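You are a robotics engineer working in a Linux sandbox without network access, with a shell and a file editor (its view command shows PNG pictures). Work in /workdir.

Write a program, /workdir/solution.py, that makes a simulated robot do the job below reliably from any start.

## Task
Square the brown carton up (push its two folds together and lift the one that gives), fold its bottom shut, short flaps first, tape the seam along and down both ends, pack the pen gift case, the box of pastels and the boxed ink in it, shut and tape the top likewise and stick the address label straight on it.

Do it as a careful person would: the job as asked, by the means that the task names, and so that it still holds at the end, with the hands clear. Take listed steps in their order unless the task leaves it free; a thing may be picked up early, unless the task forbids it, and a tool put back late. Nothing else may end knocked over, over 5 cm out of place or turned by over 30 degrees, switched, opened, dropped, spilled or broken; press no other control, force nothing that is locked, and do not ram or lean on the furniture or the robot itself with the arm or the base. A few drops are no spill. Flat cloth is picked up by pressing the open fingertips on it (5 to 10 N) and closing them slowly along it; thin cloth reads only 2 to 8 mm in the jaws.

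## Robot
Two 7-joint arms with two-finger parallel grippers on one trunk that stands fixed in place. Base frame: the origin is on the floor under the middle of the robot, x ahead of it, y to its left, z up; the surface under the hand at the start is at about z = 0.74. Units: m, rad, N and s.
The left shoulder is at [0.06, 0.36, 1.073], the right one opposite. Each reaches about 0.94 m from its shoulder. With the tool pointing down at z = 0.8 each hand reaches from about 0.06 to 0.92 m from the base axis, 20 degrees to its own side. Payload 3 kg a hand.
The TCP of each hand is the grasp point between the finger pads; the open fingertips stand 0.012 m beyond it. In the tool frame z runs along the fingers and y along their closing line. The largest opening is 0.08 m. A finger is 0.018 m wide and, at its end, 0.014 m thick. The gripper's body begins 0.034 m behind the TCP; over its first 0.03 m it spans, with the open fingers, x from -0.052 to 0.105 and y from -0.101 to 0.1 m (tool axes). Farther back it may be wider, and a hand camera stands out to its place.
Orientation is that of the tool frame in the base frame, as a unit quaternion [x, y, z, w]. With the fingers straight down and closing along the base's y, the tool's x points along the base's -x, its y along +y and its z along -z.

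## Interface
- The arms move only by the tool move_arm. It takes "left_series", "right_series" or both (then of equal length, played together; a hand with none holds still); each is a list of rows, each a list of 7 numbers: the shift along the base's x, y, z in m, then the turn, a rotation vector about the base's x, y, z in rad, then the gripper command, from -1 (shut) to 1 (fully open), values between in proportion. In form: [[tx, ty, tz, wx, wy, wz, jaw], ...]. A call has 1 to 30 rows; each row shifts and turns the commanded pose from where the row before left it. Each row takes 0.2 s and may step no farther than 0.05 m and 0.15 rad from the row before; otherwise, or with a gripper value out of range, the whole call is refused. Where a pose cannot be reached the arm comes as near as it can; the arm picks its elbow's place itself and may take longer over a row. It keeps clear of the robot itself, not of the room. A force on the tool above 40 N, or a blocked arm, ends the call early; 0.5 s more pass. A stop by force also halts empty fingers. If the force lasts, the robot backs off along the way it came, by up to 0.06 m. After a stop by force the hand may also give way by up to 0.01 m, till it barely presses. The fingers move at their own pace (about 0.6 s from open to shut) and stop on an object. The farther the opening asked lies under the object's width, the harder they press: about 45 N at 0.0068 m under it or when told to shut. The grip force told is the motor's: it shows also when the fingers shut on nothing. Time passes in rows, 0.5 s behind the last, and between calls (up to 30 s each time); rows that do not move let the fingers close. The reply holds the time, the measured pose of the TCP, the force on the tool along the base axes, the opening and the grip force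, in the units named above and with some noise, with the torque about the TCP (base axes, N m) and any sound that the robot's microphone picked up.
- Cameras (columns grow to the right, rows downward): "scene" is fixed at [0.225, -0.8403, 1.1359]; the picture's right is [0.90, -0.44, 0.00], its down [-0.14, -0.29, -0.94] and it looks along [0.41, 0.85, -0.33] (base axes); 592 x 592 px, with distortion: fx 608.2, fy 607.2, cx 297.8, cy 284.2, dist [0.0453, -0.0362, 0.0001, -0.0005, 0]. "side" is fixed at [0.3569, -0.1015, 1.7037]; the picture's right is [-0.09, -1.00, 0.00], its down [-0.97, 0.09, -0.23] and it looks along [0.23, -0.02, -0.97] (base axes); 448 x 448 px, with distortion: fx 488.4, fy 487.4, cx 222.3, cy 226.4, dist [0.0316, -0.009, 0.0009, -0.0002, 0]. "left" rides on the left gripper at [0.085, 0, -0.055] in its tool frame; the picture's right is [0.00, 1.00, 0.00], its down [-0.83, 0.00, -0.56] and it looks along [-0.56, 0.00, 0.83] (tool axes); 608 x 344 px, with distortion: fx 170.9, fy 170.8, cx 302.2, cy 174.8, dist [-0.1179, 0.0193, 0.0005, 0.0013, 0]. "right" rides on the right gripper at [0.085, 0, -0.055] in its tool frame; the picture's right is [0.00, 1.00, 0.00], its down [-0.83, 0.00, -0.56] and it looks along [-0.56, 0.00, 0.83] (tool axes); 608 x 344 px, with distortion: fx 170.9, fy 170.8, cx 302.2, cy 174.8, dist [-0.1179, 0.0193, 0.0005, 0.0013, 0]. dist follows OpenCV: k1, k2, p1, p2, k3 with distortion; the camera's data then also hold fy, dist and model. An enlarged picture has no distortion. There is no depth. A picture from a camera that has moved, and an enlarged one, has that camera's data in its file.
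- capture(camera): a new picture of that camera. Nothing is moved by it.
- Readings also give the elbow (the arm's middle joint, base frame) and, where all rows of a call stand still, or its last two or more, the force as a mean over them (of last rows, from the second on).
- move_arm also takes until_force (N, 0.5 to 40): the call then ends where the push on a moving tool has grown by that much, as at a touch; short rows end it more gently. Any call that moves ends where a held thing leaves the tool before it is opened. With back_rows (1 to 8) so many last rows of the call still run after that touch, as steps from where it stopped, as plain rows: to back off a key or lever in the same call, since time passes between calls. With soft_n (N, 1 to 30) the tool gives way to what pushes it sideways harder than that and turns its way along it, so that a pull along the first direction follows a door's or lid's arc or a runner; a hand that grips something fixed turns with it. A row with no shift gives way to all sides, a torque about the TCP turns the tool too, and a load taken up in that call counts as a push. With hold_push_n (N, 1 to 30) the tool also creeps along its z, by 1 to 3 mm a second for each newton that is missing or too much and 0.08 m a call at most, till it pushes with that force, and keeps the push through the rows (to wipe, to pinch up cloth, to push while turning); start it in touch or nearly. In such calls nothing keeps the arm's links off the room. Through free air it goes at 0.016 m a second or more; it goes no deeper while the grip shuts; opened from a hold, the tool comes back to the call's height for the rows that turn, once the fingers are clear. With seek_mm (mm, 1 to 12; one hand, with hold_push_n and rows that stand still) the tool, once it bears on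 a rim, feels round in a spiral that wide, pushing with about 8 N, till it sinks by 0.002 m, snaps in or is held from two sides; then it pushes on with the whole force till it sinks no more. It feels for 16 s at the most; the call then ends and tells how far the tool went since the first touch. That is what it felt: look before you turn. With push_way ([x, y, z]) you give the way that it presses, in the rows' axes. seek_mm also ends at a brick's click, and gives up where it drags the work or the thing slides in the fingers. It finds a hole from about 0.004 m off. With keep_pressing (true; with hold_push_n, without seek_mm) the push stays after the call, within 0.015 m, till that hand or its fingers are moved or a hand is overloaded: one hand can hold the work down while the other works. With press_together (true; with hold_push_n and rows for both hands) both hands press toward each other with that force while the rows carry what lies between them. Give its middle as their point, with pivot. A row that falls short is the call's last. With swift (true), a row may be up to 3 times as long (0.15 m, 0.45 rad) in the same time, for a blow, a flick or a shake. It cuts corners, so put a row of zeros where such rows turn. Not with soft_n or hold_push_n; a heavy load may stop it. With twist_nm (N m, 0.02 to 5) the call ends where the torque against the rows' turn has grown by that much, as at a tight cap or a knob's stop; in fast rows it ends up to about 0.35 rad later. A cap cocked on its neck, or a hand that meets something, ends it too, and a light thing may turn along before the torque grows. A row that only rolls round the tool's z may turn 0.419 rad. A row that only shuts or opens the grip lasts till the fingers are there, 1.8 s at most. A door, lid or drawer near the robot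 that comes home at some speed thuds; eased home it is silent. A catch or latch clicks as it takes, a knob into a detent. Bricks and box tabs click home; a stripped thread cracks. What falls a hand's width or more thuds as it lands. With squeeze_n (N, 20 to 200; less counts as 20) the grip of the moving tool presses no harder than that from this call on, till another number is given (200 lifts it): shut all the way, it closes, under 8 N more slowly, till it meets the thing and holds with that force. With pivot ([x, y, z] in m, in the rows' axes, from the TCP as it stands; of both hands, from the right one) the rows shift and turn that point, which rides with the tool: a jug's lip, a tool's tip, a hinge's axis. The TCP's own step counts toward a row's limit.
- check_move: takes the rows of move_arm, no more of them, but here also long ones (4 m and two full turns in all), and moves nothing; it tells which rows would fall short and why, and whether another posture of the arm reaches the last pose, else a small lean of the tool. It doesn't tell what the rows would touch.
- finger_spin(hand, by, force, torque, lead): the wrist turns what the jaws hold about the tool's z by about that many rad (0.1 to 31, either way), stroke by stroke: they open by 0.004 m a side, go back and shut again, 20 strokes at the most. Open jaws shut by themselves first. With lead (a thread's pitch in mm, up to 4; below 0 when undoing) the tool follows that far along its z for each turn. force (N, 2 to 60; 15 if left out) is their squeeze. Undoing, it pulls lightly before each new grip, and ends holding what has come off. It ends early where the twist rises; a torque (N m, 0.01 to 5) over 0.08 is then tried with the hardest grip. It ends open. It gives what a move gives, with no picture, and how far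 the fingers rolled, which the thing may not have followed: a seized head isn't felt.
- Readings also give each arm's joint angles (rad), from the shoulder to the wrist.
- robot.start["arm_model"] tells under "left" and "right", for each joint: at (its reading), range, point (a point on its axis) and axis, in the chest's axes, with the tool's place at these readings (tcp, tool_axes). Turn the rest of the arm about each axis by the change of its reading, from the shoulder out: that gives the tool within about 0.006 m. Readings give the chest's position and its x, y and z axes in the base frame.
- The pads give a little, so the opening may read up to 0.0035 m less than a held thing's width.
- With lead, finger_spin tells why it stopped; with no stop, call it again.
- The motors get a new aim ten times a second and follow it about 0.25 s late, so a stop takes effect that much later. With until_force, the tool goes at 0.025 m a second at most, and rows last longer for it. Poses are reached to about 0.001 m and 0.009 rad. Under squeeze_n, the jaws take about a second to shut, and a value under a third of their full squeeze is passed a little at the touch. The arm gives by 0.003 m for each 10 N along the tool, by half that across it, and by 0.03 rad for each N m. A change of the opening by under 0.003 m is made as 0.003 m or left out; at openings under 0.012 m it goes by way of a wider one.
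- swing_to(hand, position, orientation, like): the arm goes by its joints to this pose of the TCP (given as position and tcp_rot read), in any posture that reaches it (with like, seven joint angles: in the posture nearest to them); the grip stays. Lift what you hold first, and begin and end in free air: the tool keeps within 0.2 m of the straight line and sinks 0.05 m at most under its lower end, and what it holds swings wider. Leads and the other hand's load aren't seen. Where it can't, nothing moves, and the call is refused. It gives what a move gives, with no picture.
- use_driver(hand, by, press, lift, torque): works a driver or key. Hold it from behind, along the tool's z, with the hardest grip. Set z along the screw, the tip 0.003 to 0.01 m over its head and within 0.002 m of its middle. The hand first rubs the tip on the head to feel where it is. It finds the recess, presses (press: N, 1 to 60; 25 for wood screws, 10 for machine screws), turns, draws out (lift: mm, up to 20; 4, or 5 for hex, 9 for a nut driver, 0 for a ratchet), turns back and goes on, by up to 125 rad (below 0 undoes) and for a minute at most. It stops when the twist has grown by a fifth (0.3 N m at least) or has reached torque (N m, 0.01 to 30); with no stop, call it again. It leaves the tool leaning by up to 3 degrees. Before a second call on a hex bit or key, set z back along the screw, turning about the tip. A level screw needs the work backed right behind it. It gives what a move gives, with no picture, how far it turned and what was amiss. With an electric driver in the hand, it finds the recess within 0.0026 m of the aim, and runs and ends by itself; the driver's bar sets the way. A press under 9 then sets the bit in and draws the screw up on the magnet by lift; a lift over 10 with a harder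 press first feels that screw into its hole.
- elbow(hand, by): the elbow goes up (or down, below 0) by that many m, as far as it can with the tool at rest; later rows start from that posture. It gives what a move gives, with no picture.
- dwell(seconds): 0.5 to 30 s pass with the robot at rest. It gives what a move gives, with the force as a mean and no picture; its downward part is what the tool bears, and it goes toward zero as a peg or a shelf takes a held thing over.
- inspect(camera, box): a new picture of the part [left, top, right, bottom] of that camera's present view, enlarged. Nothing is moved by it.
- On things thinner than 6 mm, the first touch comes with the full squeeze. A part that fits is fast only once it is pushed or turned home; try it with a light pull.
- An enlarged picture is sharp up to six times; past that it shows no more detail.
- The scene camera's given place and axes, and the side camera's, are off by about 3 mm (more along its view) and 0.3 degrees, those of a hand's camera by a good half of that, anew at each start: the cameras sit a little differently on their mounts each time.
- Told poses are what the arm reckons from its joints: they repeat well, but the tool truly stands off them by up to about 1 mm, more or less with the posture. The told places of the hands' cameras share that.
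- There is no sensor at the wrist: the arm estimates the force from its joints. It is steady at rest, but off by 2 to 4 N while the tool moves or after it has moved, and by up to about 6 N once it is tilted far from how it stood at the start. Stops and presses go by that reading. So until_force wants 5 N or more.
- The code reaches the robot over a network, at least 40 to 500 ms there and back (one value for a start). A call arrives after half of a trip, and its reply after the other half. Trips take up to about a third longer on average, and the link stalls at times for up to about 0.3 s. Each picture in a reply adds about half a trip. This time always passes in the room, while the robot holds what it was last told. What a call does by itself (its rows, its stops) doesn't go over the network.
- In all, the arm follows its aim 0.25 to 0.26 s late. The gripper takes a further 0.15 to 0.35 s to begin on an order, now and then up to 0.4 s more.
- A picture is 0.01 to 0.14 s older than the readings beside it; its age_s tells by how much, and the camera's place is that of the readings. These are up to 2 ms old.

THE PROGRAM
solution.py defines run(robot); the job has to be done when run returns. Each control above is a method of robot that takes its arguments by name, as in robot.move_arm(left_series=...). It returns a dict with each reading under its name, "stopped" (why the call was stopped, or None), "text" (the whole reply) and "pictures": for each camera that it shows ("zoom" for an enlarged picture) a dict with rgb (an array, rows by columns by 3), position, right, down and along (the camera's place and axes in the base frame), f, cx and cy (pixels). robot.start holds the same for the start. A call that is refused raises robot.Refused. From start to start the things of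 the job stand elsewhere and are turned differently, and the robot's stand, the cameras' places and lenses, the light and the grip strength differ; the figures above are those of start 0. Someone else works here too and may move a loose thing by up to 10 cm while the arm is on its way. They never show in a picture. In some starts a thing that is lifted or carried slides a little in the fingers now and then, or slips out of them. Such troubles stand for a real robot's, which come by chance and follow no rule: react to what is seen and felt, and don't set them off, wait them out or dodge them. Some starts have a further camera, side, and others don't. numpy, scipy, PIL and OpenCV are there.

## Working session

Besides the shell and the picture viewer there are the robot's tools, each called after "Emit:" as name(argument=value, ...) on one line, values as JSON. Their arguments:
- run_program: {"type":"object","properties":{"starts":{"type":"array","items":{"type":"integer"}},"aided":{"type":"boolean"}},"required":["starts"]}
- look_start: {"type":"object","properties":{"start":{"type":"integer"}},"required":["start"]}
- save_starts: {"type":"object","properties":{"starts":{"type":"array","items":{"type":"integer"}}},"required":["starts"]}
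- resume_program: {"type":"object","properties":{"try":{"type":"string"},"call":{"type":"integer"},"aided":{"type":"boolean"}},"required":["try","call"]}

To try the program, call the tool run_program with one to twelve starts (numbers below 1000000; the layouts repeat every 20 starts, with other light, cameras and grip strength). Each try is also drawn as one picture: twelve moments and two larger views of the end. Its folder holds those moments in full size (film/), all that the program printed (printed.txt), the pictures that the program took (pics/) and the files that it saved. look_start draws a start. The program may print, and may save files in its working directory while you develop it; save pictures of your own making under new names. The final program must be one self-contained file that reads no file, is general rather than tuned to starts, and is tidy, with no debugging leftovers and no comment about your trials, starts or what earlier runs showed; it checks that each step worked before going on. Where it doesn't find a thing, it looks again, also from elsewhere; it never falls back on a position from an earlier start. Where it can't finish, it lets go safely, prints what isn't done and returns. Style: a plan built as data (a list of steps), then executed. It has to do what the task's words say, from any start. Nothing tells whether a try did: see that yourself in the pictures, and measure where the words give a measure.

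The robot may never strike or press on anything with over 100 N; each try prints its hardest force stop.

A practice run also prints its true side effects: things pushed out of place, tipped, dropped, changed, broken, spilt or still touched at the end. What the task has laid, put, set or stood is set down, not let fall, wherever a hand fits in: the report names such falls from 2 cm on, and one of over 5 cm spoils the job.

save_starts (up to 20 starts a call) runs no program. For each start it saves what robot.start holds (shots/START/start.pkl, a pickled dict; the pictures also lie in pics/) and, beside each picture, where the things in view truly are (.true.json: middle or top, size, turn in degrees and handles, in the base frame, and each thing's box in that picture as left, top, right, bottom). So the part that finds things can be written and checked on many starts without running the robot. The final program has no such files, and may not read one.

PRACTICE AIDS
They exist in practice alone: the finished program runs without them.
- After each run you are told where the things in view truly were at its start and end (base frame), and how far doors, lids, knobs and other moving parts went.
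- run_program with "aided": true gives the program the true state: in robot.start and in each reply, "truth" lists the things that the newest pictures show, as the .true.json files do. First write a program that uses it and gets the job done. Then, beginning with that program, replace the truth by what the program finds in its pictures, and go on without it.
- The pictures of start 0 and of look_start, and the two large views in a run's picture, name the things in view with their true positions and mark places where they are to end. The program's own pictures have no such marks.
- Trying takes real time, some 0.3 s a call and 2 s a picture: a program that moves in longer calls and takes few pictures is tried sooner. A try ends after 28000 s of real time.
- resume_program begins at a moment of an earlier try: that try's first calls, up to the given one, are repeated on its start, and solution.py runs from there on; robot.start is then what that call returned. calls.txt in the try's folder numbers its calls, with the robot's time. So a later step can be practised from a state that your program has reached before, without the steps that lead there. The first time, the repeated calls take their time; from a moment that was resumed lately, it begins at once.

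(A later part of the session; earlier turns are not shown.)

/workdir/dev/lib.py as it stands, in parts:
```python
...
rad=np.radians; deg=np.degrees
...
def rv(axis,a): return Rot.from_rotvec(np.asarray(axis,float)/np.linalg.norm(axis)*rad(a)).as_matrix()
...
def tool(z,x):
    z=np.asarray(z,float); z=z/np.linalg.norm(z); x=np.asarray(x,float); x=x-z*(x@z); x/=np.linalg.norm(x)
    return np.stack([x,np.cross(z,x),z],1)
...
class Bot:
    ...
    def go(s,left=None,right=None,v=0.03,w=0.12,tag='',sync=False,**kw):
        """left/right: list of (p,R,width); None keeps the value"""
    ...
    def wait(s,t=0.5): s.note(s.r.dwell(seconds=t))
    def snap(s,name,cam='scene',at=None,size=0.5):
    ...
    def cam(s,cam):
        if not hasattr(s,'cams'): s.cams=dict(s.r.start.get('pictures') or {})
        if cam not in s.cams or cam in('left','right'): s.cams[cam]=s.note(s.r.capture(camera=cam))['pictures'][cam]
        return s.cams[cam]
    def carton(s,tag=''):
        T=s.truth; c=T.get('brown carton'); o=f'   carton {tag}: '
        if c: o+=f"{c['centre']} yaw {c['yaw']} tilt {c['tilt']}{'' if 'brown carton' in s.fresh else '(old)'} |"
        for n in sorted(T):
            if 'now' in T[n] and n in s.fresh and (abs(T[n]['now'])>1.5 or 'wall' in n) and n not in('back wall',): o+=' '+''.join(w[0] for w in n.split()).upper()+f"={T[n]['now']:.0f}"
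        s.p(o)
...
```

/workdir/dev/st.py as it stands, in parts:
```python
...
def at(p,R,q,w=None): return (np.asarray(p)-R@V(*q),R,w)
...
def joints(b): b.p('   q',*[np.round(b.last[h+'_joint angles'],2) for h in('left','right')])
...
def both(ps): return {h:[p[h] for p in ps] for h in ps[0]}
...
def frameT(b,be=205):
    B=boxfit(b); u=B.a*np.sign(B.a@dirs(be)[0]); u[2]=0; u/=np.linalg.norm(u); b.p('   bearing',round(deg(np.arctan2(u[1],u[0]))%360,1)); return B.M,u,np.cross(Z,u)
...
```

```bash
cd /workdir; cat dev/st.py
```

```text
from lib import *
from scipy.optimize import least_squares
TZ=0.74; TB=0.0032
class Box:
    def __init__(s,M,R,th): s.M=M; s.R=R; s.th=th; s.a,s.b,s.c=R.T
    def __repr__(s): return f"M{s.M.round(3)} a{s.a.round(2)} b{s.b.round(2)} th{s.th:.1f}"
def boxfit(b):
    T={n:t for n,t in b.truth.items() if n in b.fresh}
    def model(x,R0):
        R=Rot.from_rotvec(x[3:6]).as_matrix()@R0; th=x[6]; e=V(np.cos(th),np.sin(th),0); n=V(np.sin(th),-np.cos(th),0); r=[]
        W={'front':(-0.07*e,-Y),'back':(0.07*e,Y),'left':(-0.105*X,-n),'right':(0.105*X,n)}
        for w,(p,o) in W.items():
            k='brown carton' if w=='front' else w+' wall'
            if k in T: r+=list(x[:3]+R@(p+o*0.0016)-T[k]['centre'])
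            if k in T and 'now' in T[k]: r.append(0.1*(th-rad(T[k]['now'] if w!='back' else 180-T[k]['now'])))
            for end,sg in(('top',-1),('bottom',1)):
                k=f'{w} {end} flap'
                if k in T:
                    f=rad(T[k]['now']); h=0.048 if w in('front','back') else 0.0445
                    r+=list(x[:3]+R@(p+o*0.0016+Z*sg*h)-T[k]['pivot'])
                    r+=list(0.5*(x[:3]+R@(p+o*0.0016+Z*sg*h+0.035*(Z*sg*np.cos(f)-o*np.sin(f)))-T[k]['centre']))
        return np.array(r+[1e-6*x[6]]*7)
    best=None
    for R0 in Rot.create_group('O').as_matrix():
        o=least_squares(model,[.5,-.3,.8,0,0,0,1.5],args=(R0,),max_nfev=30)
        if 0<o.x[6]<3.14 and(best is None or o.cost<best[0]): best=(o.cost,o.x,R0)
        if best and best[0]<2e-5: break
    c,x,R0=best; B=Box(x[:3],Rot.from_rotvec(x[3:6]).as_matrix()@R0,deg(x[6])); b.p('   box',B,f'{c:.0e}'); return B
def at(p,R,q,w=None): return (np.asarray(p)-R@V(*q),R,w)
def flat(b):
    c=b.truth['brown carton']; a=rad(c['yaw']); u=V(np.cos(a),np.sin(a),0); A=V(*c['centre'])-0.105*u; A[2]=TZ; return A,u,np.cross(Z,u)
def drag(b,A1,yaw):
    A,u,v=flat(b); u1=V(np.cos(rad(yaw)),np.sin(rad(yaw)),0)
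    P=A+0.175*u; P1=V(A1[0],A1[1],TZ)+0.175*u1; R=tool(-Z,-v); R1=tool(-Z,-np.cross(Z,u1))
    b.go(right=[(P+0.12*Z,R,0.08),(P+0.03*Z,)],tag='over')
    b.go(right=(P+0.01*Z,),v=0.004,until_force=7,tag='touch'); z=b.cmd['right'][0][2]-0.001
    P[2]=P1[2]=z
    b.go(right=[(P,),((P+P1)/2,Rot.from_matrix([R,R1]).mean().as_matrix())],v=0.006,w=0.04,tag='drag'); b.carton()
    b.go(right=(P1,R1),v=0.006,w=0.04,tag='drag')
    b.go(right=(P1+0.1*Z,),tag='up'); b.carton()
def snap_open(b):
    A,u,v=flat(b)
    RL=rv(v,-9)@tool(-Z,-u); RR=rv(v,-10)@tool(-Z,u); tip=(0,0,0.012)
    pL=at(A-0.016*u+0.004*Z,RL,tip)[0]; pR=at(A+0.366*u+0.0035*Z,RR,tip)[0]
    b.go(left=(pL+V(0,0,.12),RL,0.05),right=(pR+V(0,0,.12),RR,0.05))
    b.go(left=(pL+0.002*Z,),right=(pR,),v=0.02)
    b.go(left=(pL-0.01*Z,),v=0.002,until_force=6)
    b.go(left=(b.cmd['left'][0]+0.014*u,),right=(pR-0.014*u,),v=0.003,tag='in')
    p0=b.cmd['right'][0].copy(); arc=lambda th:p0+0.14*((np.cos(rad(th))-1)*u+(np.sin(rad(th))-np.sin(rad(2)))*Z)
    b.go(right=(arc(12),),v=0.002,tag='up'); b.carton()
    b.go(left=(b.cmd['left'][0]-0.005*u,),right=(arc(12)+0.005*u,),v=0.003,tag='ease'); b.carton()
    b.go(right=[(arc(t)+0.005*u,) for t in(18,24,30,35)],v=0.008,tag='arc'); b.carton()
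    b.go(right=[(arc(t)+0.009*u,) for t in(28,22,15)]+[(arc(15)+0.03*u,)],v=0.008,tag='rel'); b.carton()
def overbend(b,thmax=147):
    A,u,v=flat(b); th0=11
    q=(-0.0105,0,-0.018); lean=lambda t:np.interp(t,[40,85],[10,35]); RR=lambda l:rv(v,-l)@tool(-Z,u)
    Cf=lambda uA,th:A+(uA+0.21+0.14*np.cos(rad(th)))*u+(2*TB+0.14*np.sin(rad(th)))*Z
    def corner(uA,th,du=0,dz=0): return at(Cf(uA,th)+du*u+dz*Z,RR(lean(th)),q)
    b.go(right=[corner(0,th0,0.02,0.01),corner(0,th0,0.008)],v=0.01,tag='seat')
    b.go(right=corner(0,th0,-0.02),v=0.003,until_force=7,tag='seat'); b.carton()
    d=(b.cmd['right'][0]-corner(0,th0)[0])@u; b.p('d',d); A=A+d*u
    pL,RL=b.cmd['left']; LQ=(-0.008,0,0.009); tipL=pL+RL@V(*LQ)
    b.go(right=corner(0,th0,-0.006),v=0.003,tag='load')
    sh=lambda t:np.interp(t,[44,64],[0,0.11])
    left=lambda t:at(tipL+sh(t)*u+np.interp(t,[32,44,60,76],[0,0.003,0.004,0.012])*Z,rv(v,-np.interp(t,[44,60,76],[9,14,34]))@tool(-Z,-u),LQ)
    for ths in((15,20,26,32),(38,44,50),(56,60,64,70),(76,81,86)):
        b.go(right=[corner(sh(t),t,-0.005) for t in ths],left=[left(t) for t in ths],v=0.01,tag=f'to{ths[-1]}'); b.carton()
    u0=sh(86); KQ=(-0.052,0,-0.05)
    k=b.cmd['right'][0]+b.cmd['right'][1]@V(*KQ)-Cf(u0,86); b.p('k',k@u,k[2])
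    def cube(th,dz): return at(Cf(u0,th)+(k@u+0.003)*u+dz*Z,RR(np.interp(th,[104,135],[35,56])),KQ)
    b.go(right=cube(86,-0.005),v=0.003,tag='press'); b.carton()
    b.go(left=[(b.cmd['left'][0]-0.015*u+0.01*Z,),(b.cmd['left'][0]-0.04*u+0.12*Z,),(b.cmd['left'][0]-0.2*u+0.2*Z,)],v=0.02,tag='left off'); b.show('',['right']); b.carton()
    for ths in((92,98,104),(110,116,122)):
        b.go(right=[cube(t,np.interp(t,[97,115],[-0.005,-0.001])) for t in ths],v=0.008,w=0.06,tag=f'to{ths[-1]}'); b.carton()
    stop(b,u)
def stop(b,u,hold=0):
    e=lambda t:0.14*(np.cos(rad(t))*u+np.sin(rad(t))*Z)
    p=b.cmd['right'][0]-e(125)
    b.go(right=[(p+e(t),) for t in(130,135,140,145)],v=0.003,until_force=10,tag='stop'); b.carton()
    if hold: b.wait(hold)
    p=b.cmd['right'][0]-e(135); b.p('cube z',(b.cmd['right'][0]+b.cmd['right'][1]@V(-0.052,0,-0.05))[2]-TZ-2*TB-0.099)
    for ths in((130,124,118),(112,106,100),(95,90)):
        b.go(right=[(p+e(t)-0.001*Z,) for t in ths],v=0.008,tag=f'back{ths[-1]}'); b.carton()
    b.go(right=(b.cmd['right'][0]+0.01*Z,),v=0.003,tag='lift'); b.carton()
    b.go(right=[(b.cmd['right'][0]+0.02*Z+0.01*u,),(b.cmd['right'][0]+0.08*Z+0.1*u,tool(-Z,u))],v=0.02,tag='off'); b.carton()
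TQ=(-0.0075,0,0.0105)
def wallpose(P,n,d,t=40,w=0.05):
    R=tool(-(n*np.cos(rad(t))+d*np.sin(rad(t))),n*np.sin(rad(t))-d*np.cos(rad(t))); return at(P,R,TQ,w)
def gauge(b):
    B=boxfit(b); u=B.a*np.sign(-B.a[1]); M=B.M.copy(); M[2]=TZ
    if abs(B.th-90)>20: raise Abort
    def P(g,up=0): return dict(left=wallpose(M-(0.1082+g)*u+(0.13+up)*Z,-u,Z,45),right=wallpose(M+(0.1082+g)*u+(0.045+up)*Z,u,Z,45))
    b.go(**P(0.05,0.12),tag='gauge'); b.go(**P(0.025),v=0.012); b.go(**P(0.0),v=0.003,tag='gauged'); b.carton()
    b.go(**P(0.02),v=0.01); b.go(**P(0.04,0.08)); b.carton()
def flip(b,phi,off,sgn=-1,pre=0.005,to=None):
    """quarter turn about the long axis; sgn -1: the near side goes up"""
    B=boxfit(b); u=B.a*np.sign(-B.a[1]); u[2]=0; u/=np.linalg.norm(u); v=np.cross(Z,u); M=B.M
    half=lambda w:max(abs(w@B.b)*0.0732,0)+(0.118 if w@B.c<0 or not b.shut else 0.052)*abs(w@B.c)
    d0=rv(u,-sgn*phi)@Z
    def P(g,ang=0,M1=M):
        Q=rv(u,sgn*ang); return {h:wallpose(M1+Q@(off[0]*v+off[1]*Z)+s*(0.1082+g)*u,s*u,Q@d0) for h,s in(('left',-1),('right',1))}
    b.go(**P(0.03,0,M+0.08*Z),tag='near'); b.go(**P(0.012),v=0.01)
    b.go(**P(-0.01),v=0.002,until_force=6,tag='clamp')
    g=np.mean([(b.cmd[h][0]-P(0)[h][0])@u*s for h,s in(('left',-1),('right',1))]); b.p('g',g); g-=pre
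    b.go(**P(g),v=0.002,tag='hold'); b.carton()
    b.snap('clamp',at=M+0.05*Z,size=0.6)
    def lift(ang):
        Q=rv(u,sgn*ang); dn=Q.T@(-Z); return V(M[0],M[1],TZ+half(dn))
    b.go(**P(g,0,M+0.02*Z),v=0.005,tag='lift'); boxfit(b)
    if to is not None:
        M=V(to[0],to[1],M[2]); b.go(**P(g,0,M+0.02*Z),v=0.01,tag='shift'); boxfit(b)
    for a0 in(0,30,60):
        ways=[P(g,a,lift(a)+0.015*Z) for a in np.arange(5,31,5)+a0]
        b.go(left=[x['left'] for x in ways],right=[x['right'] for x in ways],v=0.02,w=0.11,tag='turn'); B1=boxfit(b)
        if abs(B1.M[2]-lift(a0+30)[2]-0.015)>0.02: raise Abort
    b.go(**P(g,90,lift(90)+0.0005*Z),v=0.004,tag='down'); b.carton()
    b.snap('down',at=M+0.05*Z,size=0.6)
    b.go(**P(0.02,90,lift(90)),v=0.005,tag='open'); b.go(**P(0.05,90,lift(90)+0.1*Z),tag='up'); b.carton(); boxfit(b)

def guard(f):
    def run(robot):
        b=Bot(robot); b.cam('scene'); b.shut=False
        try: f(b)
        except Exception as e: b.p('ABORT',__import__('traceback').format_exc()[-500:] if not isinstance(e,Abort) else ''); b.snap('abort',at=V(0.5,-0.3,0.85),size=0.7)
    return run
def wp(P,n,d,t,w=0.05):
    """tips on a wall with outward normal n, the hand raised by t toward d, camera on the d side"""
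    c,s=np.cos(rad(t)),np.sin(rad(t)); R=tool(-(n*c+d*s),-n*s+d*c); return at(P,R,(0.008,0,0.0115),w)
def flip2(b,off,roll0,shut=0,sgn=-1,N=7,to=None,t=0,w=0.025):
    """off: clamp axis (v,z) from the middle; roll0: camera's angle from up, + toward far"""
    B=boxfit(b); u=B.a*np.sign(-B.a[1]); u[2]=0; u/=np.linalg.norm(u); v=np.cross(Z,u); M=B.M
    half=lambda w:abs(w@B.b)*0.0732+(0.118 if w@B.c<0 or not shut else 0.052)*abs(w@B.c)
    d0=rv(u,-roll0)@Z
    def P(gl,gr,ang=0,M1=M):
        Q=rv(u,sgn*ang); A=M1+Q@(off[0]*v+off[1]*Z)
        return dict(left=wallpose(A-(0.1082+gl)*u,-u,Z,42,0.0),right=at(A+(0.1082+gr)*u,tool(-u,Q@d0),(0,0,0.012),w))
    b.go(**P(0.03,0.03,0,M+0.12*Z),tag='near'); b.go(**P(0.012,0.012),v=0.015)
    b.go(**P(-0.01,-0.01),v=0.002,until_force=6,tag='clamp')
    gl,gr=[(b.cmd[h][0]-P(0,0)[h][0])@u*s for h,s in(('left',-1),('right',1))]; b.p('g',gl,gr); gl-=0.00045*N; gr-=0.00045*N
    b.go(**P(gl,gr),v=0.002,tag='hold')
    lift=lambda ang:V(M[0],M[1],TZ+half(rv(u,sgn*ang).T@(-Z)))
    b.go(**P(gl,gr,0,M+0.02*Z),v=0.005,tag='lift'); b.cam('left'); boxfit(b)
    if to is not None:
        M=V(to[0],to[1],M[2]); b.go(**P(gl,gr,0,M+0.02*Z),v=0.01,tag='shift')
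    for a0 in(0,45):
        ways=[P(gl,gr,a,lift(a)+0.02*Z) for a in np.arange(5,46,5)+a0]
        b.go(left=[x['left'] for x in ways],right=[x['right'] for x in ways],v=0.02,w=0.11,tag='turn'); b.snap('turn',at=M+0.05*Z,size=0.6); B1=boxfit(b)
        if abs(B1.M[2]-lift(a0+45)[2]-0.02)>0.02: raise Abort
    b.go(**P(gl,gr,90,lift(90)),v=0.004,tag='down')
    b.go(**P(0.02,0.02,90,lift(90)),v=0.005,tag='open'); b.go(**P(0.05,0.05,90,lift(90)+0.15*Z),tag='up'); b.snap('down',at=M+0.05*Z,size=0.6); boxfit(b)
from arm import Arm, arms
ARMS=arms(15)
def swing(b,h,pose,seed):
    p,R=pose[:2]; q,e,m=ARMS[h].ik(p,R,seed); b.p('swing',h,q.round(2),f'{e:.3f} {m:.2f}')
    b.note(b.r.swing_to(hand=h,position=[float(x) for x in p],orientation=[float(x) for x in Rot.from_matrix(R).as_quat()],like=[float(x) for x in q]))
    b.cmd[h]=b.pose(h); b.p('   got',np.round(b.last[h+'_joint angles'],2),b.last['stopped'])
def joints(b): b.p('   q',*[np.round(b.last[h+'_joint angles'],2) for h in('left','right')])
QL=V(0.69,0.81,0.1,1.92,2.27,1.24,0.27); QR=V(-0.3,0.4,-0.5,2.2,1.2,1.7,0.3)
def flip3(b,off,roll0,shut=0,sgn=-1,N=6,to=None,t=0,w=0.03,enter=False):
    B=boxfit(b); u=B.a*np.sign(-B.a[1]); u[2]=0; u/=np.linalg.norm(u); v=np.cross(Z,u); M=B.M
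    half=lambda w:abs(w@B.b)*0.0732+(0.118 if w@B.c<0 or not shut else 0.052)*abs(w@B.c)
    d0=rv(u,-roll0)@Z
    def P(g,ang=0,M1=M):
        Q=rv(u,sgn*ang); A=M1+Q@(off[0]*v+off[1]*Z)
        return {h:wp(A+s*(0.1082+g)*u,s*u,Q@d0,t,w) for h,s in(('left',-1),('right',1))}
    if enter:
        top=P(0.04,0,V(M[0],M[1],0.98)); swing(b,'left',top['left'],QL); swing(b,'right',top['right'],QR)
    b.go(**P(0.03,0,M+0.12*Z),tag='near'); b.go(**P(0.012),v=0.015); joints(b)
    b.go(**P(-0.01),v=0.002,until_force=6,tag='clamp')
    g=np.mean([(b.cmd[h][0]-P(0)[h][0])@u*s for h,s in(('left',-1),('right',1))]); b.p('g',g); g-=0.00045*N
    b.go(**P(g),v=0.002,tag='hold')
    lift=lambda ang:V(M[0],M[1],TZ+half(rv(u,sgn*ang).T@(-Z)))
    b.go(**P(g,0,M+0.02*Z),v=0.005,tag='lift'); b.cam('left'); boxfit(b)
    if to is not None:
        M=V(to[0],to[1],M[2]); b.go(**P(g,0,M+0.02*Z),v=0.01,tag='shift')
    for a0 in(0,45):
        ways=[P(g,a,lift(a)+0.02*Z) for a in np.arange(5,46,5)+a0]
        b.go(left=[x['left'] for x in ways],right=[x['right'] for x in ways],v=0.02,w=0.11,tag='turn'); b.snap('turn',at=M+0.05*Z,size=0.6); B1=boxfit(b)
        if abs(B1.M[2]-lift(a0+45)[2]-0.02)>0.02: raise Abort
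    b.go(**P(g,90,lift(90)),v=0.004,tag='down'); joints(b)
    b.go(**P(0.02,90,lift(90)),v=0.005,tag='open'); b.go(**P(0.05,90,lift(90)+0.15*Z),tag='up'); b.snap('down',at=M+0.05*Z,size=0.6); boxfit(b)
QDL=V(0.9,0.6,0,1.6,0,1.0,0.9); QDR=V(0,0,0,2.2,0,1.0,0)
def upframe(b):
    B=boxfit(b); u=B.a*np.sign(-B.a[1]); u[2]=0; u/=np.linalg.norm(u); return B.M,u,np.cross(Z,u)
def shortp(M,u,v,phi,r=None,dv=-0.035,up=0):
    r=r or np.interp(phi,[0,90,135],[0.06,0.047,0.038]); c,s=np.cos(rad(phi)),np.sin(rad(phi)); out={}
    for h,sg in(('left',-1),('right',1)):
        P=M+sg*0.1066*u+0.0445*Z+r*(c*Z-sg*s*u)+0.0096*(sg*c*u+s*Z)+dv*v+up*Z
        out[h]=(P+sg*0.047*u+0.005*Z,tool(-Z,-v),0.08)
    return out
def both(ps): return {h:[p[h] for p in ps] for h in ps[0]}
def longp(M,u,v,phi,up=0,lam=25,du=0.055,r=0.055):
    c,s=np.cos(rad(phi)),np.sin(rad(phi)); out={}
    tau=np.interp(phi,[40,65],[18,0]); w=np.interp(phi,[35,60,90],[0.08,0.052,0.036])
    for h,sg in(('left',-1),('right',1)):
        P=M+sg*du*u+sg*(0.0716-r*s+0.0016*c)*v+(0.048+r*c+0.0016*s+up)*Z
        R=rv(u,-sg*tau)@rv(v,sg*lam)@tool(-Z,sg*u); y=np.sign(R[:,1]@v)*sg
        out[h]=at(P,R,(0,y*w/2,0.0115),w)
    return out
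def longq(M,u,v,phi,up=0,du=0.04,lam=(20,25)):
    c,s=np.cos(rad(phi)),np.sin(rad(phi)); out={}; r=np.interp(phi,[0,90],[0.056,0.044])
    for h,sg,l in(('left',-1,lam[0]),('right',1,lam[1])):
        P=M+sg*du*u+sg*(0.0716-r*s+0.0076*c)*v+(0.048+r*c+0.0076*s+up)*Z
        out[h]=at(P,rv(u,-sg*l)@tool(-Z,sg*v),(-0.003,0,0.0055),0.08)
    return out
def holdp(M,u,v,phi,U=-0.06,up=0,lam=8,r=0.052):
    c,s=np.cos(rad(phi)),np.sin(rad(phi)); w=2*(0.0716-r*s+0.0016*c)
    return at(M+U*u+(0.048+r*c+0.0016*s+up)*Z,rv(v,-lam)@tool(-Z,-u),(0,0,0.012),min(w,0.08))
def ingun(al,cam=1,gx=0.055,gz=0.003):
    """tool pose in the gun's frame; cam +1: camera toward the roll"""
    s,c=np.sin(rad(al)),np.cos(rad(al)); return V(gx,0,gz),tool(V(s,0,-c),cam*V(c,0,s))
def gunpose(r,T,psi,G):
    s,c=np.sin(rad(psi)),np.cos(rad(psi)); Rg=Gf(-(s*T+c*Z),-(c*T-s*Z)); return r+Rg@(G[0]-ROLLER),Rg@G[1]
def tapeway(C,T,top):
    P=lambda a,z:V(C[0],C[1],top)+a*T+z*Z
    return [(P(-0.12,-0.055),-50),(P(-0.12,0),-45),(P(-0.108,0.012),-25),(P(0,0.012),-20),(P(0.108,0.012),10),(P(0.12,0),40),(P(0.12,-0.055),55),(P(0.12,-0.055),30)]
def takegun(b,G,pre=True):
    b.cam('right'); b.truth.setdefault('blue tape gun',__import__('lay').things(15)['blue tape gun'])
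    if pre: b.go(right=(b.cmd['right'][0]+0.03*Z-0.08*Y,))
    for k in range(3):
        o,g=gun_true(b); Rg=rv(Z,g['yaw']); p=o+Rg@G[0]; R=Rg@G[1]; b.p('gun',o,g['yaw'])
        b.go(right=[(p+(0.2 if k==0 else 0.08)*Z,R,0.06),(p-0.06*R[:,2],)],tag='gun'); b.go(right=(p,),v=0.01); b.grip('right',0,n=6)
        if b.go(right=(p+0.05*Z,),v=0.01)['stopped']: b.cam('right'); continue
        b.go(right=(p+0.25*Z,),tag='lifted'); return
def hops(b,h,pose,seed,zmin=0.95,step=0.7):
    a=ARMS[h]; q1,e,m=a.ik(*pose[:2],seed); q0=np.array(b.last[h+'_joint angles']); n=int(np.abs(q1-q0).max()/step)+1
    for k in range(1,n):
        q=q0+(q1-q0)*k/n; p,R=a.fk(q)[:2]; p[2]=max(p[2],zmin); b.p('via',p.round(2))
        try: swing(b,h,(p,R),q)
        except b.r.Refused: b.p('refused')
    swing(b,h,pose,q1)
def lookp(c,E,tilt=35):
    d=E-c; d[2]=0; d/=np.linalg.norm(d); R=tool(-Z+np.tan(rad(tilt))*d,-d); return (c-R@V(0.085,0,-0.055),R)
def dirs(be): u=V(np.cos(rad(be)),np.sin(rad(be)),0); return u,np.cross(Z,u)
def frameT(b,be=205):
    B=boxfit(b); u=B.a*np.sign(B.a@dirs(be)[0]); u[2]=0; u/=np.linalg.norm(u); b.p('   bearing',round(deg(np.arctan2(u[1],u[0]))%360,1)); return B.M,u,np.cross(Z,u)
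def pinchturn(b,M,u,v,to,be):
    P=lambda M,u,v,up=0,w=0.05:(M+0.1066*u+(0.0445+0.07-0.015+up)*Z,tool(-Z,-v),w)
    b.go(right=[P(M,u,v,0.06),P(M,u,v)],v=0.02,tag='on'); b.grip('right',0,n=6,squeeze_n=20); b.cam('right'); b.carton()
    M1=V(to[0],to[1],M[2]); a0=deg(np.arctan2(u[1],u[0]))%360
    b.go(right=[P(M+(M1-M)*t,*dirs(a0+(be-a0)*t),0.002,0) for t in np.linspace(0,1,6)],v=0.008,w=0.06,tag='turn'); b.cam('right'); b.carton()
    b.go(right=P(M1,*dirs(be),0,0)); b.grip('right',0.04,squeeze_n=200); b.go(right=P(M1,*dirs(be),0.08,0.04)); b.cam('right'); b.carton()
def shorts(b,M,u,v,top=160,hold=0):
    P=lambda *a,**k:shortp(M,u,v,*a,**k)
    b.go(**P(-15,up=0.08),tag='over'); b.go(**P(-12),v=0.02,tag='beside'); joints(b)
    b.go(**both([P(a) for a in np.arange(0,136,9)]),v=0.01,tag='to135')
    b.go(**both([P(a) for a in np.linspace(140,top,5)]),v=0.002,until_force=10,tag='more'); b.cam('left'); b.carton()
    if hold: b.wait(hold)
    b.go(**both([P(a) for a in np.arange(135,39,-12)]+[P(0,up=0.08)]),v=0.015,tag='back'); b.cam('left'); b.carton()
def longs(b,M,u,v,a0=-15):
    P=lambda *a,**k:longq(M,u,v,*a,**k)
    top=P(a0,up=0.08,du=0.08); b.go(**top,tag='over'); joints(b)
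    b.go(**P(a0,up=0.04)); b.go(**P(a0),v=0.01,tag='beside'); joints(b)
    b.go(**both([P(a) for a in np.arange(a0+5,91,5)]),v=0.008,w=0.05,tag='to90'); b.cam('left'); b.carton(); joints(b); b.wait(8)
    b.go(**both([P(a) for a in np.arange(80,29,-10)]+[P(20,up=0.06),P(0,up=0.08,du=0.1)]),v=0.015,tag='off'); b.cam('left'); b.carton()
def pinchlong(b,M,u,v,to,be,h='right'):
    sg=1 if h=='right' else -1
    P=lambda M,u,v,up=0,w=0.05:(M+sg*0.0716*v+(0.048+0.07-0.018+up)*Z,tool(-Z,u),w)
    b.go(**{h:[P(M,u,v,0.06),P(M,u,v)]},v=0.02,tag='on'); b.grip(h,0,n=6,squeeze_n=20)
    M1=V(to[0],to[1],M[2]); a0=deg(np.arctan2(u[1],u[0]))%360
    b.go(**{h:[P(M+(M1-M)*t,*dirs(a0+(be-a0)*t),0.0,0) for t in np.linspace(0,1,6)]},v=0.008,w=0.06,tag='turn'); b.cam(h); boxfit(b); b.carton()
    b.grip(h,0.04,squeeze_n=200); b.go(**{h:P(M1,*dirs(be),0.08,0.04)}); b.cam(h); b.carton()
def holdT(M,u,v,phi,U,up=0,lam=8,r=0.052):
    c,s=np.cos(rad(phi)),np.sin(rad(phi)); w=2*(0.0716-r*s+0.0016*c)
    return at(M+U*u+(0.048+r*c+0.0016*s+up)*Z,rv(v,lam*np.sign(U))@tool(-Z,u),(0,0,0.012),min(w,0.08))
def takegun2(b,G):
    for k in range(3):
        o,g=gun_true(b); Rg=rv(Z,g['yaw']); p=o+Rg@G[0]; R=Rg@G[1]; b.p('gun',o,g['yaw'])
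        b.go(right=[(p+(0.2 if k==0 else 0.08)*Z,R,0.06),(p+0.05*Z,)],tag='gun'); b.go(right=(p,),v=0.01); b.grip('right',0,n=6)
        if b.go(right=(p+0.03*Z,),v=0.006)['stopped'] or b.go(right=(p+0.2*Z,),v=0.01,tag='lifted')['stopped']: b.cam('right'); continue
        return
def getgun(b,G,goal,**kw):
    for k in range(4):
        if not(0.018<b.last['right_opening']<0.026 and b.last['right_grasp_force']>10):
            p=b.cmd['right'][0]
            b.go(right=(V(.45,-.55,1.02),DOWN,0.06),**kw); b.cam('right')
            o,g=gun_true(b); Rg=rv(Z,g['yaw']); p=o+Rg@G[0]; R=Rg@G[1]; b.p('gun',o,g['yaw'],g['tilt'])
            if g['tilt']>5: raise Abort
            b.go(right=[(p+0.1*Z,R,0.06),(p+0.04*Z,)],tag='gun',**kw); b.go(right=(p,),v=0.01,**kw); b.grip('right',0,n=6)
            if b.go(right=(p+0.02*Z,),v=0.006,**kw)['stopped'] or b.go(right=(p+0.1*Z,),v=0.015,tag='lifted',**kw)['stopped']: b.wait(1); continue
        if b.go(right=goal,v=0.02,w=0.08,tag='upright',**kw)['stopped']: b.wait(1); continue
        return
def putgun(b,G,o,yaw):
    Rg=rv(Z,yaw); p=o+Rg@G[0]; R=Rg@G[1]
    b.go(right=(p+0.12*Z,R,0),v=0.02,w=0.08,tag='gun over'); b.go(right=(p+0.012*Z,),v=0.015)
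    b.go(right=(p-0.006*Z,),v=0.003,until_force=6,tag='gun down'); b.grip('right',0.06); b.go(right=(p+0.15*Z,)); b.cam('right'); g=b.truth['blue tape gun']; b.p('gun',g['handles'],g['yaw'],g['tilt'])
def flipv(b,be,off,roll0,sgn,t0=0,t1=0,N=6,w=0.04,enter=False,to=None):
    """quarter turn about v; off: (u,z) of the clamp from the middle; sgn +1: the robot's side goes down"""
    B=boxfit(b); v=B.b*np.sign(B.b@dirs(be)[1]); v[2]=0; v/=np.linalg.norm(v); u=np.cross(v,Z); M=B.M
    half=lambda d:abs(d@B.a)*0.1082+(0.118 if d@B.c<0 else 0.0496)*abs(d@B.c)
    d0=rv(v,roll0)@Z
    def P(g,ang=0,M1=M):
        Q=rv(v,sgn*ang); A=M1+Q@(off[0]*u+off[1]*Z)
        return {h:wp(A+s*(0.0732+g)*v,s*v,Q@d0,t0+(t1-t0)*ang/90,w) for h,s in(('left',-1),('right',1))}
    if enter:
        top=P(0.04,0,V(M[0],M[1],1.0)); swing(b,'left',top['left'],QL); swing(b,'right',top['right'],QR)
    b.go(**P(0.025,0,M+0.06*Z),tag='near'); b.go(**P(0.012),v=0.015); joints(b)
    b.go(**P(-0.01),v=0.002,until_force=6,tag='clamp')
    g=np.mean([(b.cmd[h][0]-P(0)[h][0])@v*s for h,s in(('left',-1),('right',1))]); b.p('g',g); g-=0.00045*N
    b.go(**P(g),v=0.002,tag='hold')
    lift=lambda ang:V(M[0],M[1],TZ+half(rv(v,sgn*ang).T@(-Z)))
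    b.go(**P(g,0,M+0.02*Z),v=0.005,tag='lift'); b.cam('left'); boxfit(b)
    if to is not None:
        M=V(to[0],to[1],M[2]); b.go(**P(g,0,M+0.02*Z),v=0.01,tag='shift')
    for a0 in(0,45):
        ways=[P(g,a,lift(a)+0.02*Z) for a in np.arange(5,46,5)+a0]
        b.go(**both(ways),v=0.02,w=0.11,tag='turn'); b.cam('left'); B1=boxfit(b)
        if abs(B1.M[2]-lift(a0+45)[2]-0.02)>0.02: raise Abort
    b.go(**P(g,90,lift(90)),v=0.004,tag='down'); joints(b); b.snap('down',at=M,size=0.9)
    b.go(**P(0.02,90,lift(90)),v=0.005,tag='open'); b.go(**P(0.03,90,lift(90)+0.07*Z),tag='up'); b.cam('left'); boxfit(b); b.carton()
def near_yaw(y,ref,per): return y+per*round((ref-y)/per)
def movegood(b,name,to,z=0.772,h='left'):
    b.cam(h); t=b.truth[name]; R=down(near_yaw(t['yaw'],0,90)); p=V(*t['centre'][:2],z); q=V(*to,z)
    b.go(**{h:[(V(*p[:2],1.0),R,0.08),(p+0.05*Z,)]}); b.go(**{h:(p,)},v=0.012); b.grip(h,0,n=7,squeeze_n=20)
    b.go(**{h:[(p+0.05*Z,),(q+0.05*Z,),(q+0.004*Z,)]},v=0.015); b.go(**{h:(q-0.005*Z,)},v=0.002,until_force=5,tag='set'); b.grip(h,0.08); b.go(**{h:(V(*to,1.0),)},squeeze_n=200)
def flapq(M,u,v,phi,side,up=0,du=0.04,lam=(20,20),r=None):
    c,s=np.cos(rad(phi)),np.sin(rad(phi)); out={}; r=r or np.interp(abs(phi),[0,90],[0.056,0.046]); e=0.0076*side
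    for h,sg,l in(('left',-1,lam[0]),('right',1,lam[1])):
        P=M+sg*du*u+sg*(0.0716-r*s+e*c)*v+(0.048+r*c+e*s+up)*Z
        out[h]=at(P,rv(u,-sg*l)@tool(-Z,sg*v),(-0.003*side,0,0.0055),0.08)
    return out
def splay(b,M,u,v,to=-95,hold=3):
    P=lambda a,**k:flapq(M,u,v,a,-1,**k)
    b.go(**P(14,up=0.08),tag='over'); b.go(**P(14),v=0.012,tag='inside')
    b.go(**both([P(a) for a in np.linspace(8,to,20)]),v=0.008,tag='out'); b.cam('left'); b.carton(); b.wait(hold); b.snap('splay',at=M,size=0.6)
    b.go(**both([P(a) for a in np.linspace(to+10,-30,6)]+[P(-25,up=0.1,du=0.08)]),v=0.012,tag='off'); b.cam('left'); b.carton()
def pack(b,name,off,above,pitch,a,s,be,zt,pick_be):
    b.go(left=(V(0.42,0.0,1.0),DOWN,0.08)); b.cam('left'); t=b.truth[name]; L,W,H=t['size']; M,u,v=frameT(b)
    y=near_yaw(t['yaw'],pick_be,180 if off else 90); d=dirs(y)[0]; n=np.cross(Z,d)
    p=V(*t['centre'][:2],TZ+H+above)-off*d; R=rv(n,-pitch)@tool(-Z,d); w=min(W+0.02,0.08)
    b.go(left=[(p+0.15*Z,R,w),(p+0.03*Z,)],w=0.14); b.go(left=(p,),v=0.008,tag='on'); b.grip('left',0,n=7,squeeze_n=20)
    b.go(left=[(p+0.03*Z,),(V(*p[:2],1.0),)],v=0.015,tag='lift'); b.cam('left'); b.p(b.truth[name])
    q=M+a*u+s*v; q[2]=1.0; b0=deg(np.arctan2(u[1],u[0]))%360; R=tool(-Z,dirs(b0+be)[0])
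    b.go(left=[((q+b.cmd['left'][0])/2,tool(-Z,dirs((y+b0+be)/2)[0])),(q,R)],v=0.02,tag='over'); joints(b); b.cam('left'); b.p(b.truth[name])
    q[2]=zt; b.go(left=(q+0.03*Z,),v=0.015); b.go(left=(q,),v=0.004,tag='down'); b.cam('left'); b.p(b.truth[name]); b.carton()
    b.grip('left',W+0.005); b.cam('left'); b.p(b.truth[name]); b.go(left=(q+0.03*Z,),v=0.008); b.go(left=(q+0.16*Z,),squeeze_n=200); b.snap('packed','left',at=M,size=0.3); b.carton()
    if be<-90: b.go(left=(q+0.19*Z,tool(-Z,dirs(b0-90)[0])))
def shortq(M,u,v,phi,dv=-0.035,up=0,lean=0):
    r=np.interp(phi,[0,90,135],[0.06,0.043,0.038]); c,s=np.cos(rad(phi)),np.sin(rad(phi)); out={}; w=np.interp(phi,[10,65],[0.014,0.08])
    for h,sg in(('left',-1),('right',1)):
        P=M+sg*0.1066*u+0.0445*Z+r*(c*Z-sg*s*u)+0.0096*(sg*c*u+s*Z)+dv*v+up*Z
        R=rv(v,-lean*(sg>0)*np.interp(phi,[10,70],[1,0.5]))@tool(-Z,-v); y=-sg*np.sign(R[:,1]@u)
        out[h]=at(P,R,(0,y*(w/2+0.007),0.005),w)
    return out
def shorts2(b,M,u,v,top=160,hold=0,**k):
    P=lambda a,**kk:shortq(M,u,v,a,**k,**kk)
    b.go(**P(-15,up=0.08),tag='over'); b.go(**P(-12),v=0.02,tag='beside'); joints(b)
    b.go(**both([P(a) for a in np.arange(0,127,7)]),v=0.01,tag='to126')
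    b.go(**both([P(a) for a in np.linspace(130,top,5)]),v=0.002,until_force=10,tag='more'); b.cam('left'); b.carton()
    if hold: b.go(**P(top)); b.wait(hold)
    b.go(**both([P(a) for a in np.arange(135,70,-12)]+[P(70,up=0.1)]),v=0.015,tag='back'); b.cam('left'); b.carton()
def scoop(M,u,v,phi,up=0,out=0,du=0.04,lam=(22,25)):
    if phi>=-22: return flapq(M,u,v,phi,1,up,du,lam)
    c,s=np.cos(rad(phi)),np.sin(rad(phi)); o={}
    for h,sg,l in(('left',-1,lam[0]),('right',1,lam[1])):
        P=M+sg*du*u+sg*(0.0716-0.07*s+0.0016*c+out)*v+(0.048+0.07*c+0.0016*s+up)*Z
        o[h]=at(P,rv(u,-sg*l)@tool(-Z,sg*v),(-0.009,0,np.interp(phi,[-80,-22],[-0.018,-0.008])),0.08)
    return o
def longs2(b,M,u,v):
    P=lambda *a,**k:scoop(M,u,v,*a,**k)
    b.go(**P(-80,up=0.14,out=0.015),tag='over'); joints(b)
    b.go(**P(-80,out=0.012),v=0.015,tag='beside'); b.snap('beside',at=M,size=0.6)
    b.go(**both([P(a) for a in np.arange(-80,-39,4)]),v=0.004,tag='to-40'); b.cam('left'); b.carton()
    b.go(**both([P(a) for a in np.arange(-35,91,5)]),v=0.008,w=0.05,tag='to90'); b.cam('left'); b.carton(); joints(b); b.wait(8)
    b.go(**both([P(a) for a in np.arange(80,29,-10)]+[P(20,up=0.06),P(0,up=0.08,du=0.1)]),v=0.015,tag='off'); b.cam('left'); b.carton()
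```

```bash
cd /workdir; ls runs | tail -5; cat runs/082_start15/log.txt; cat dev/see; ls runs/082_start15; cat dev/arm.py
```

```text
078_start15
079_start15
080_start15
081_start15
082_start15
   box M[ 0.51  -0.211  0.79 ] a[ 0.94  0.34 -0.  ] b[ 0.34 -0.94  0.  ] th87.9 2e-06
   bearing 200.1
[681]  |L 462,-80,1040 e0,0,0 0d F0,2,0 |R 578,-401,1040 e-1,-1,0 0d F-1,1,-1
[684]  |R 578,-399,1040 e-1,0,0 0d F1,1,0
[688] over |L 494,-50,969 e0,-1,0 0d F-1,0,-1 |R 525,-373,969 e-1,-1,0 0d F-1,1,-1
   q [-0.12  0.25  0.86  2.26  0.    0.38 -0.53] [-0.71  0.02  0.55  2.32  0.43  1.07 -2.34]
[691] beside |L 495,-53,828 e0,-1,0 0d F0,0,-1 |R 524,-370,829 e-1,-1,0 0d F1,2,0
[697] to-40 |L 506,-84,877 e0,-1,0 1d F-1,1,-1 |R 513,-340,877 e-1,-1,0 0d F0,2,-3
   carton : [0.487, -0.151, 0.795] yaw 20.0 tilt 92 | BBF=90 BTF=-79 FBF=90 FTF=-49 LBF=90 LTF=88 LW=88 RTF=87 RW=88
[704] to90 |L 537,-167,849 e0,2,0 1d F-1,9,0 |R 482,-255,856 e-1,-1,7 0d F-4,0,19
   carton : [0.524, -0.251, 0.79] yaw 19.0 tilt 90 | BBF=90 FBF=90 FTF=-73 LBF=90 LTF=88 LW=88 RBF=90 RTF=87 RW=88
   q [ 0.4   0.74  0.44  1.81 -0.29  0.33 -0.29] [-0.53  0.19  0.66  2.53  0.54  0.63 -2.26]
[717] off |L 575,-100,978 e0,-1,0 0d F-1,1,-2 |R 443,-326,978 e-2,-1,0 0d F0,1,-3
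   carton : [0.524, -0.251, 0.79] yaw 19.0 tilt 90 | BBF=90 BTF=-79 FBF=90 FTF=-64 LBF=90 LTF=88 LW=88 RTF=87
#!/bin/bash
# see [cols] [scale] [run]
R=${3:-$(ls -d /workdir/runs/* | tail -1)}
echo $R; cut -c1-260 $R/log.txt; grep -A12 Traceback $R/printed.txt
ls $R/s[0-9]*.png >/dev/null 2>&1 && python3 /workdir/dev/tile.py /workdir/tmp/v.png ${1:-$(ls $R/s[0-9]*.png | wc -l | awk '{print ($1>4)?4:$1}')} ${2:-0.75} $R/s[0-9]*.png
calls.txt
film
film.png
log.txt
pics
printed.txt
s01_beside.json
s01_beside.png
s02_end.json
s02_end.png
solution.py
import numpy as np, pickle
from scipy.spatial.transform import Rotation as Rot
def rod(a,t):
    K=np.array([[0,-a[2],a[1]],[a[2],0,-a[0]],[-a[1],a[0],0]]); return np.eye(3)+np.sin(t)*K+(1-np.cos(t))*K@K
class Arm:
    def __init__(s,m,chest):
        s.q0=np.array(m['at']); s.lim=np.array(m['range']); s.pt=np.array(m['point'])+chest; s.ax=np.array(m['axis']); s.ax/=np.linalg.norm(s.ax,axis=1)[:,None]
        s.tcp=np.array(m['tcp'])+chest; s.R0=Rot.from_matrix(np.array(m['tool_axes']).T).as_matrix()
    def fk(s,q):
        R=np.eye(3); t=np.zeros(3); P=[];A=[]
        for i in range(7):
            P.append(R@s.pt[i]+t); A.append(R@s.ax[i]); Ri=rod(s.ax[i],q[i]-s.q0[i])
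            t=R@(s.pt[i]-Ri@s.pt[i])+t; R=R@Ri
        return R@s.tcp+t,R@s.R0,np.array(P),np.array(A)
    def ik(s,p,R,q,n=60,rest=None):
        q=np.array(q,float); mid=s.lim.mean(1); half=(s.lim[:,1]-s.lim[:,0])/2
        for it in range(n):
            x,Rx,P,A=s.fk(q); e=np.r_[p-x,0.3*Rot.from_matrix(R@Rx.T).as_rotvec()]
            J=np.vstack([np.cross(A,x-P).T,0.3*A.T]); Jp=J.T@np.linalg.inv(J@J.T+1e-4*np.eye(6))
            u=(q-mid)/half; g=-0.6*u**7/half
            g[2]-=0.03*q[2]
            dq=Jp@e+(np.eye(7)-Jp@J)@g*(it<n-6); dq*=min(1,0.3/np.abs(dq).max())
            q=np.clip(q+dq,s.lim[:,0],s.lim[:,1])
            if np.abs(dq).max()<2e-3 and np.linalg.norm(e)<1e-3: break
        x,Rx,P,A=s.fk(q); err=np.linalg.norm(np.r_[p-x,0.3*Rot.from_matrix(R@Rx.T).as_rotvec()])
        return q,err,np.minimum(q-s.lim[:,0],s.lim[:,1]-q).min()
    def track(s,q,poses):
        out=[]
        for p,R in poses:
            x,Rx,_,_=s.fk(q); a=Rot.from_matrix(R@Rx.T).as_rotvec(); n=int(max(np.linalg.norm(p-x)/0.06,np.linalg.norm(a)/0.25))+1
            worst=9
            for k in range(1,n+1):
                q,e,m=s.ik(x+(p-x)*k/n,Rot.from_rotvec(a*k/n).as_matrix()@Rx,q,25 if k<n else 60); worst=min(worst,m)
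            out.append((q,e,worst))
        return out
def arms(start=0):
    d=pickle.load(open(f'/workdir/shots/{start}/start.pkl','rb'))
    return {h:Arm(d['arm_model'][h],np.array(d['chest position'])) for h in('left','right')}
def balls(a,q):
    p,R,P,A=a.fk(q); out=[]
    foot=lambda i,x:P[i]+A[i]*((x-P[i])@A[i])
    S=P[1]; E=foot(3,S); W=foot(5,E); J=foot(6,W)
    def seg(u,v,r,n): out.extend([np.r_[u+(v-u)*t,r] for t in np.linspace(0,1,n)])
    seg(S,E,.065,6); seg(E,W,.06,8); seg(W,J,.055,3); seg(J+0.03*-R[:,2],p-0.12*R[:,2],.047,4)
    seg(p-0.07*R[:,2]-0.075*R[:,1],p-0.07*R[:,2]+0.075*R[:,1],.035,5); out.append(np.r_[p+R@[.093,0,-.072],.022]); out.append(np.r_[p,.02])
    return np.array(out)
def gap(b1,b2): return (np.linalg.norm(b1[:,None,:3]-b2[None,:,:3],axis=-1)-b1[:,None,3]-b2[None,:,3]).min()
```

View /workdir/tmp/v.png

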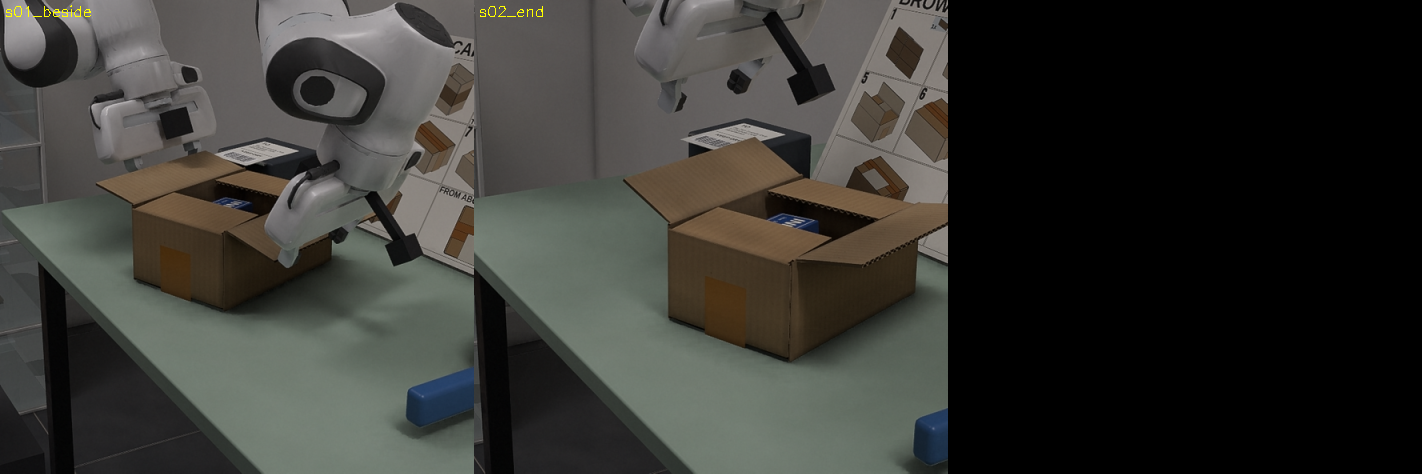

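```bash
cd /workdir; cat > solution.py <<'E'
import sys; sys.path.insert(0,'/workdir/dev')
from st import *
def scoop3(M,u,v,phi,up=0,out=0,du=0.04):
    c,s=np.cos(rad(phi)),np.sin(rad(phi)); o={}
    lam=np.interp(phi,[-80,-45,-15],[42,42,22]); r=np.interp(phi,[-80,-50,0,90],[0.058,0.056,0.056,0.046])
    for h,sg in(('left',-1),('right',1)):
        P=M+sg*du*u+sg*(0.0716-r*s+0.0076*c+out)*v+(0.048+r*c+0.0076*s+up)*Z
        o[h]=at(P,rv(u,-sg*lam)@tool(-Z,sg*v),(-0.003,0,0.0055),0.08)
    return o
@guard
def run(b):
    b.cam('left'); M,u,v=frameT(b); M[2]=0.79
    b.go(right=(M+0.2*v+0.25*Z,tool(-Z,-v)),left=(M-0.14*v+0.25*Z,tool(-Z,-v)))
    b.go(right=(M+0.2*v+0.25*Z,tool(-Z,u)))
    P=lambda *a,**k:scoop3(M,u,v,*a,**k)
    b.go(**P(-95,up=0.14,out=0.03),tag='over'); joints(b)
    b.go(**P(-95,out=0.03),v=0.015,tag='beside'); joints(b); b.go(**P(-95),v=0.006,tag='under'); b.snap('under',at=M,size=0.6); b.carton()
    for a0 in (-90,-70,-50,-30):
        b.go(**both([P(a) for a in np.arange(a0,a0+16,5)]),v=0.006,w=0.05,tag=f'to{a0+15}'); b.cam('left'); b.carton()
    b.snap('mid',at=M,size=0.6)
    b.go(**both([P(a) for a in np.arange(-10,91,5)]),v=0.008,w=0.05,tag='to90'); b.cam('left'); b.carton(); joints(b); b.wait(8)
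    b.go(**both([P(a) for a in np.arange(80,29,-10)]+[P(20,up=0.06),P(0,up=0.08,du=0.1)]),v=0.015,tag='off'); b.cam('left'); b.carton(); frameT(b)
    b.snap('end',at=M,size=0.5)
E
```

```text
(no output)
```

Emit:
resume_program(try="080_start15", call=330, aided=true)

```text
start 15: the program ran to its end; ended at 724 s after 23 calls; force stops 0; side effects: none; picture: runs/083_start15/film.png
truly, at the start (base frame, m): brown carton middle [0.477, -0.254, 0.742], turned -92.0 degrees; pen gift case middle [0.391, 0.054, 0.753], turned -81.0 degrees; brown carton inside top [0.435, -0.253, 0.813], turned -92.0 degrees; box of pastels middle [0.493, 0.088, 0.752], turned -50.0 degrees; boxed ink middle [0.499, -0.033, 0.766], turned 167.0 degrees; address label middle [0.676, 0.021, 0.815], turned -76.0 degrees; brown carton back top flap middle [0.555, -0.398, 0.751], turned to 0.0 degrees (shut 90.0, open 0.0); brown carton right top flap middle [0.55, -0.432, 0.744], turned to -0.0 degrees (shut 90.0, open 0.0); brown carton back wall middle [0.471, -0.394, 0.751], turned to 178.0 degrees (shut 90.0, open 0.0); brown carton right wall middle [0.47, -0.429, 0.744], turned to 2.0 degrees (shut 90.0, open 0.0); blue tape gun middle [0.609, -0.6, 0.769], turned 2.0 degrees; label feeder middle [0.702, 0.027, 0.777], turned -76.0 degrees; brown carton back bottom flap middle [0.388, -0.391, 0.751], turned to 0.0 degrees (shut 90.0, open 0.0); brown carton right bottom flap middle [0.39, -0.426, 0.744], turned to -0.0 degrees (shut 90.0, open 0.0); brown carton front top flap middle [0.561, -0.258, 0.742], turned to 0.0 degrees (shut 90.0, open 0.0); carton leaflet middle [0.791, -0.285, 0.873], turned -90.0 degrees
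truly, at the end (base frame, m): brown carton middle [0.484, -0.144, 0.79], turned 20.0 degrees; pen gift case middle [0.512, -0.243, 0.76], turned -149.0 degrees; boxed ink middle [0.508, -0.195, 0.798], turned -161.0 degrees; address label middle [0.676, 0.021, 0.815], turned -76.0 degrees; brown carton front top flap middle [0.49, -0.163, 0.867], turned to 35.3 degrees (shut 90.0, open 0.0); brown carton back top flap middle [0.529, -0.258, 0.867], turned to 35.8 degrees (shut 90.0, open 0.0); brown carton left top flap middle [0.442, -0.234, 0.835], turned to 87.9 degrees (shut 90.0, open 0.0); brown carton right top flap middle [0.577, -0.188, 0.835], turned to 87.9 degrees (shut 90.0, open 0.0); brown carton left wall middle [0.409, -0.247, 0.79], turned to 87.9 degrees (shut 90.0, open 0.0); brown carton right wall middle [0.611, -0.175, 0.79], turned to 87.9 degrees (shut 90.0, open 0.0); brown carton back wall middle [0.536, -0.278, 0.79], turned to 92.1 degrees (shut 90.0, open 0.0); brown carton right bottom flap middle [0.577, -0.188, 0.745], turned to 89.7 degrees (shut 90.0, open 0.0); brown carton back bottom flap middle [0.524, -0.244, 0.742], turned to 90.0 degrees (shut 90.0, open 0.0); brown carton front bottom flap middle [0.496, -0.178, 0.742], turned to 90.0 degrees (shut 90.0, open 0.0); label feeder middle [0.702, 0.027, 0.777], turned -76.0 degrees; carton leaflet middle [0.843, -0.261, 0.873], turned -84.0 degrees
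truly, parts that move: brown carton back top flap turns from 90 (shut) to 0 (open) degrees: 0 at the start, -79.2 to 90.3 on the way, 35.8 at the end; brown carton right top flap turns from 90 (shut) to 0 (open) degrees: -0 at the start, -0 to 90 on the way, 87.9 at the end; brown carton back wall turns from 90 (shut) to 0 (open) degrees: 178 at the start, 92.1 to 178 on the way, 92.1 at the end; brown carton right wall turns from 90 (shut) to 0 (open) degrees: 2 at the start, 2 to 87.9 on the way, 87.9 at the end; brown carton back bottom flap turns from 90 (shut) to 0 (open) degrees: 0 at the start, 0 to 90 on the way, 90 at the end; brown carton right bottom flap turns from 90 (shut) to 0 (open) degrees: -0 at the start, -0 to 89.7 on the way, 89.7 at the end; brown carton front top flap turns from 90 (shut) to 0 (open) degrees: 0 at the start, -80.3 to 90.3 on the way, 35.3 at the end; brown carton left top flap turns from 90 (shut) to 0 (open) degrees: 87.9 at the start, 87.8 to 90 on the way, 87.9 at the end
```

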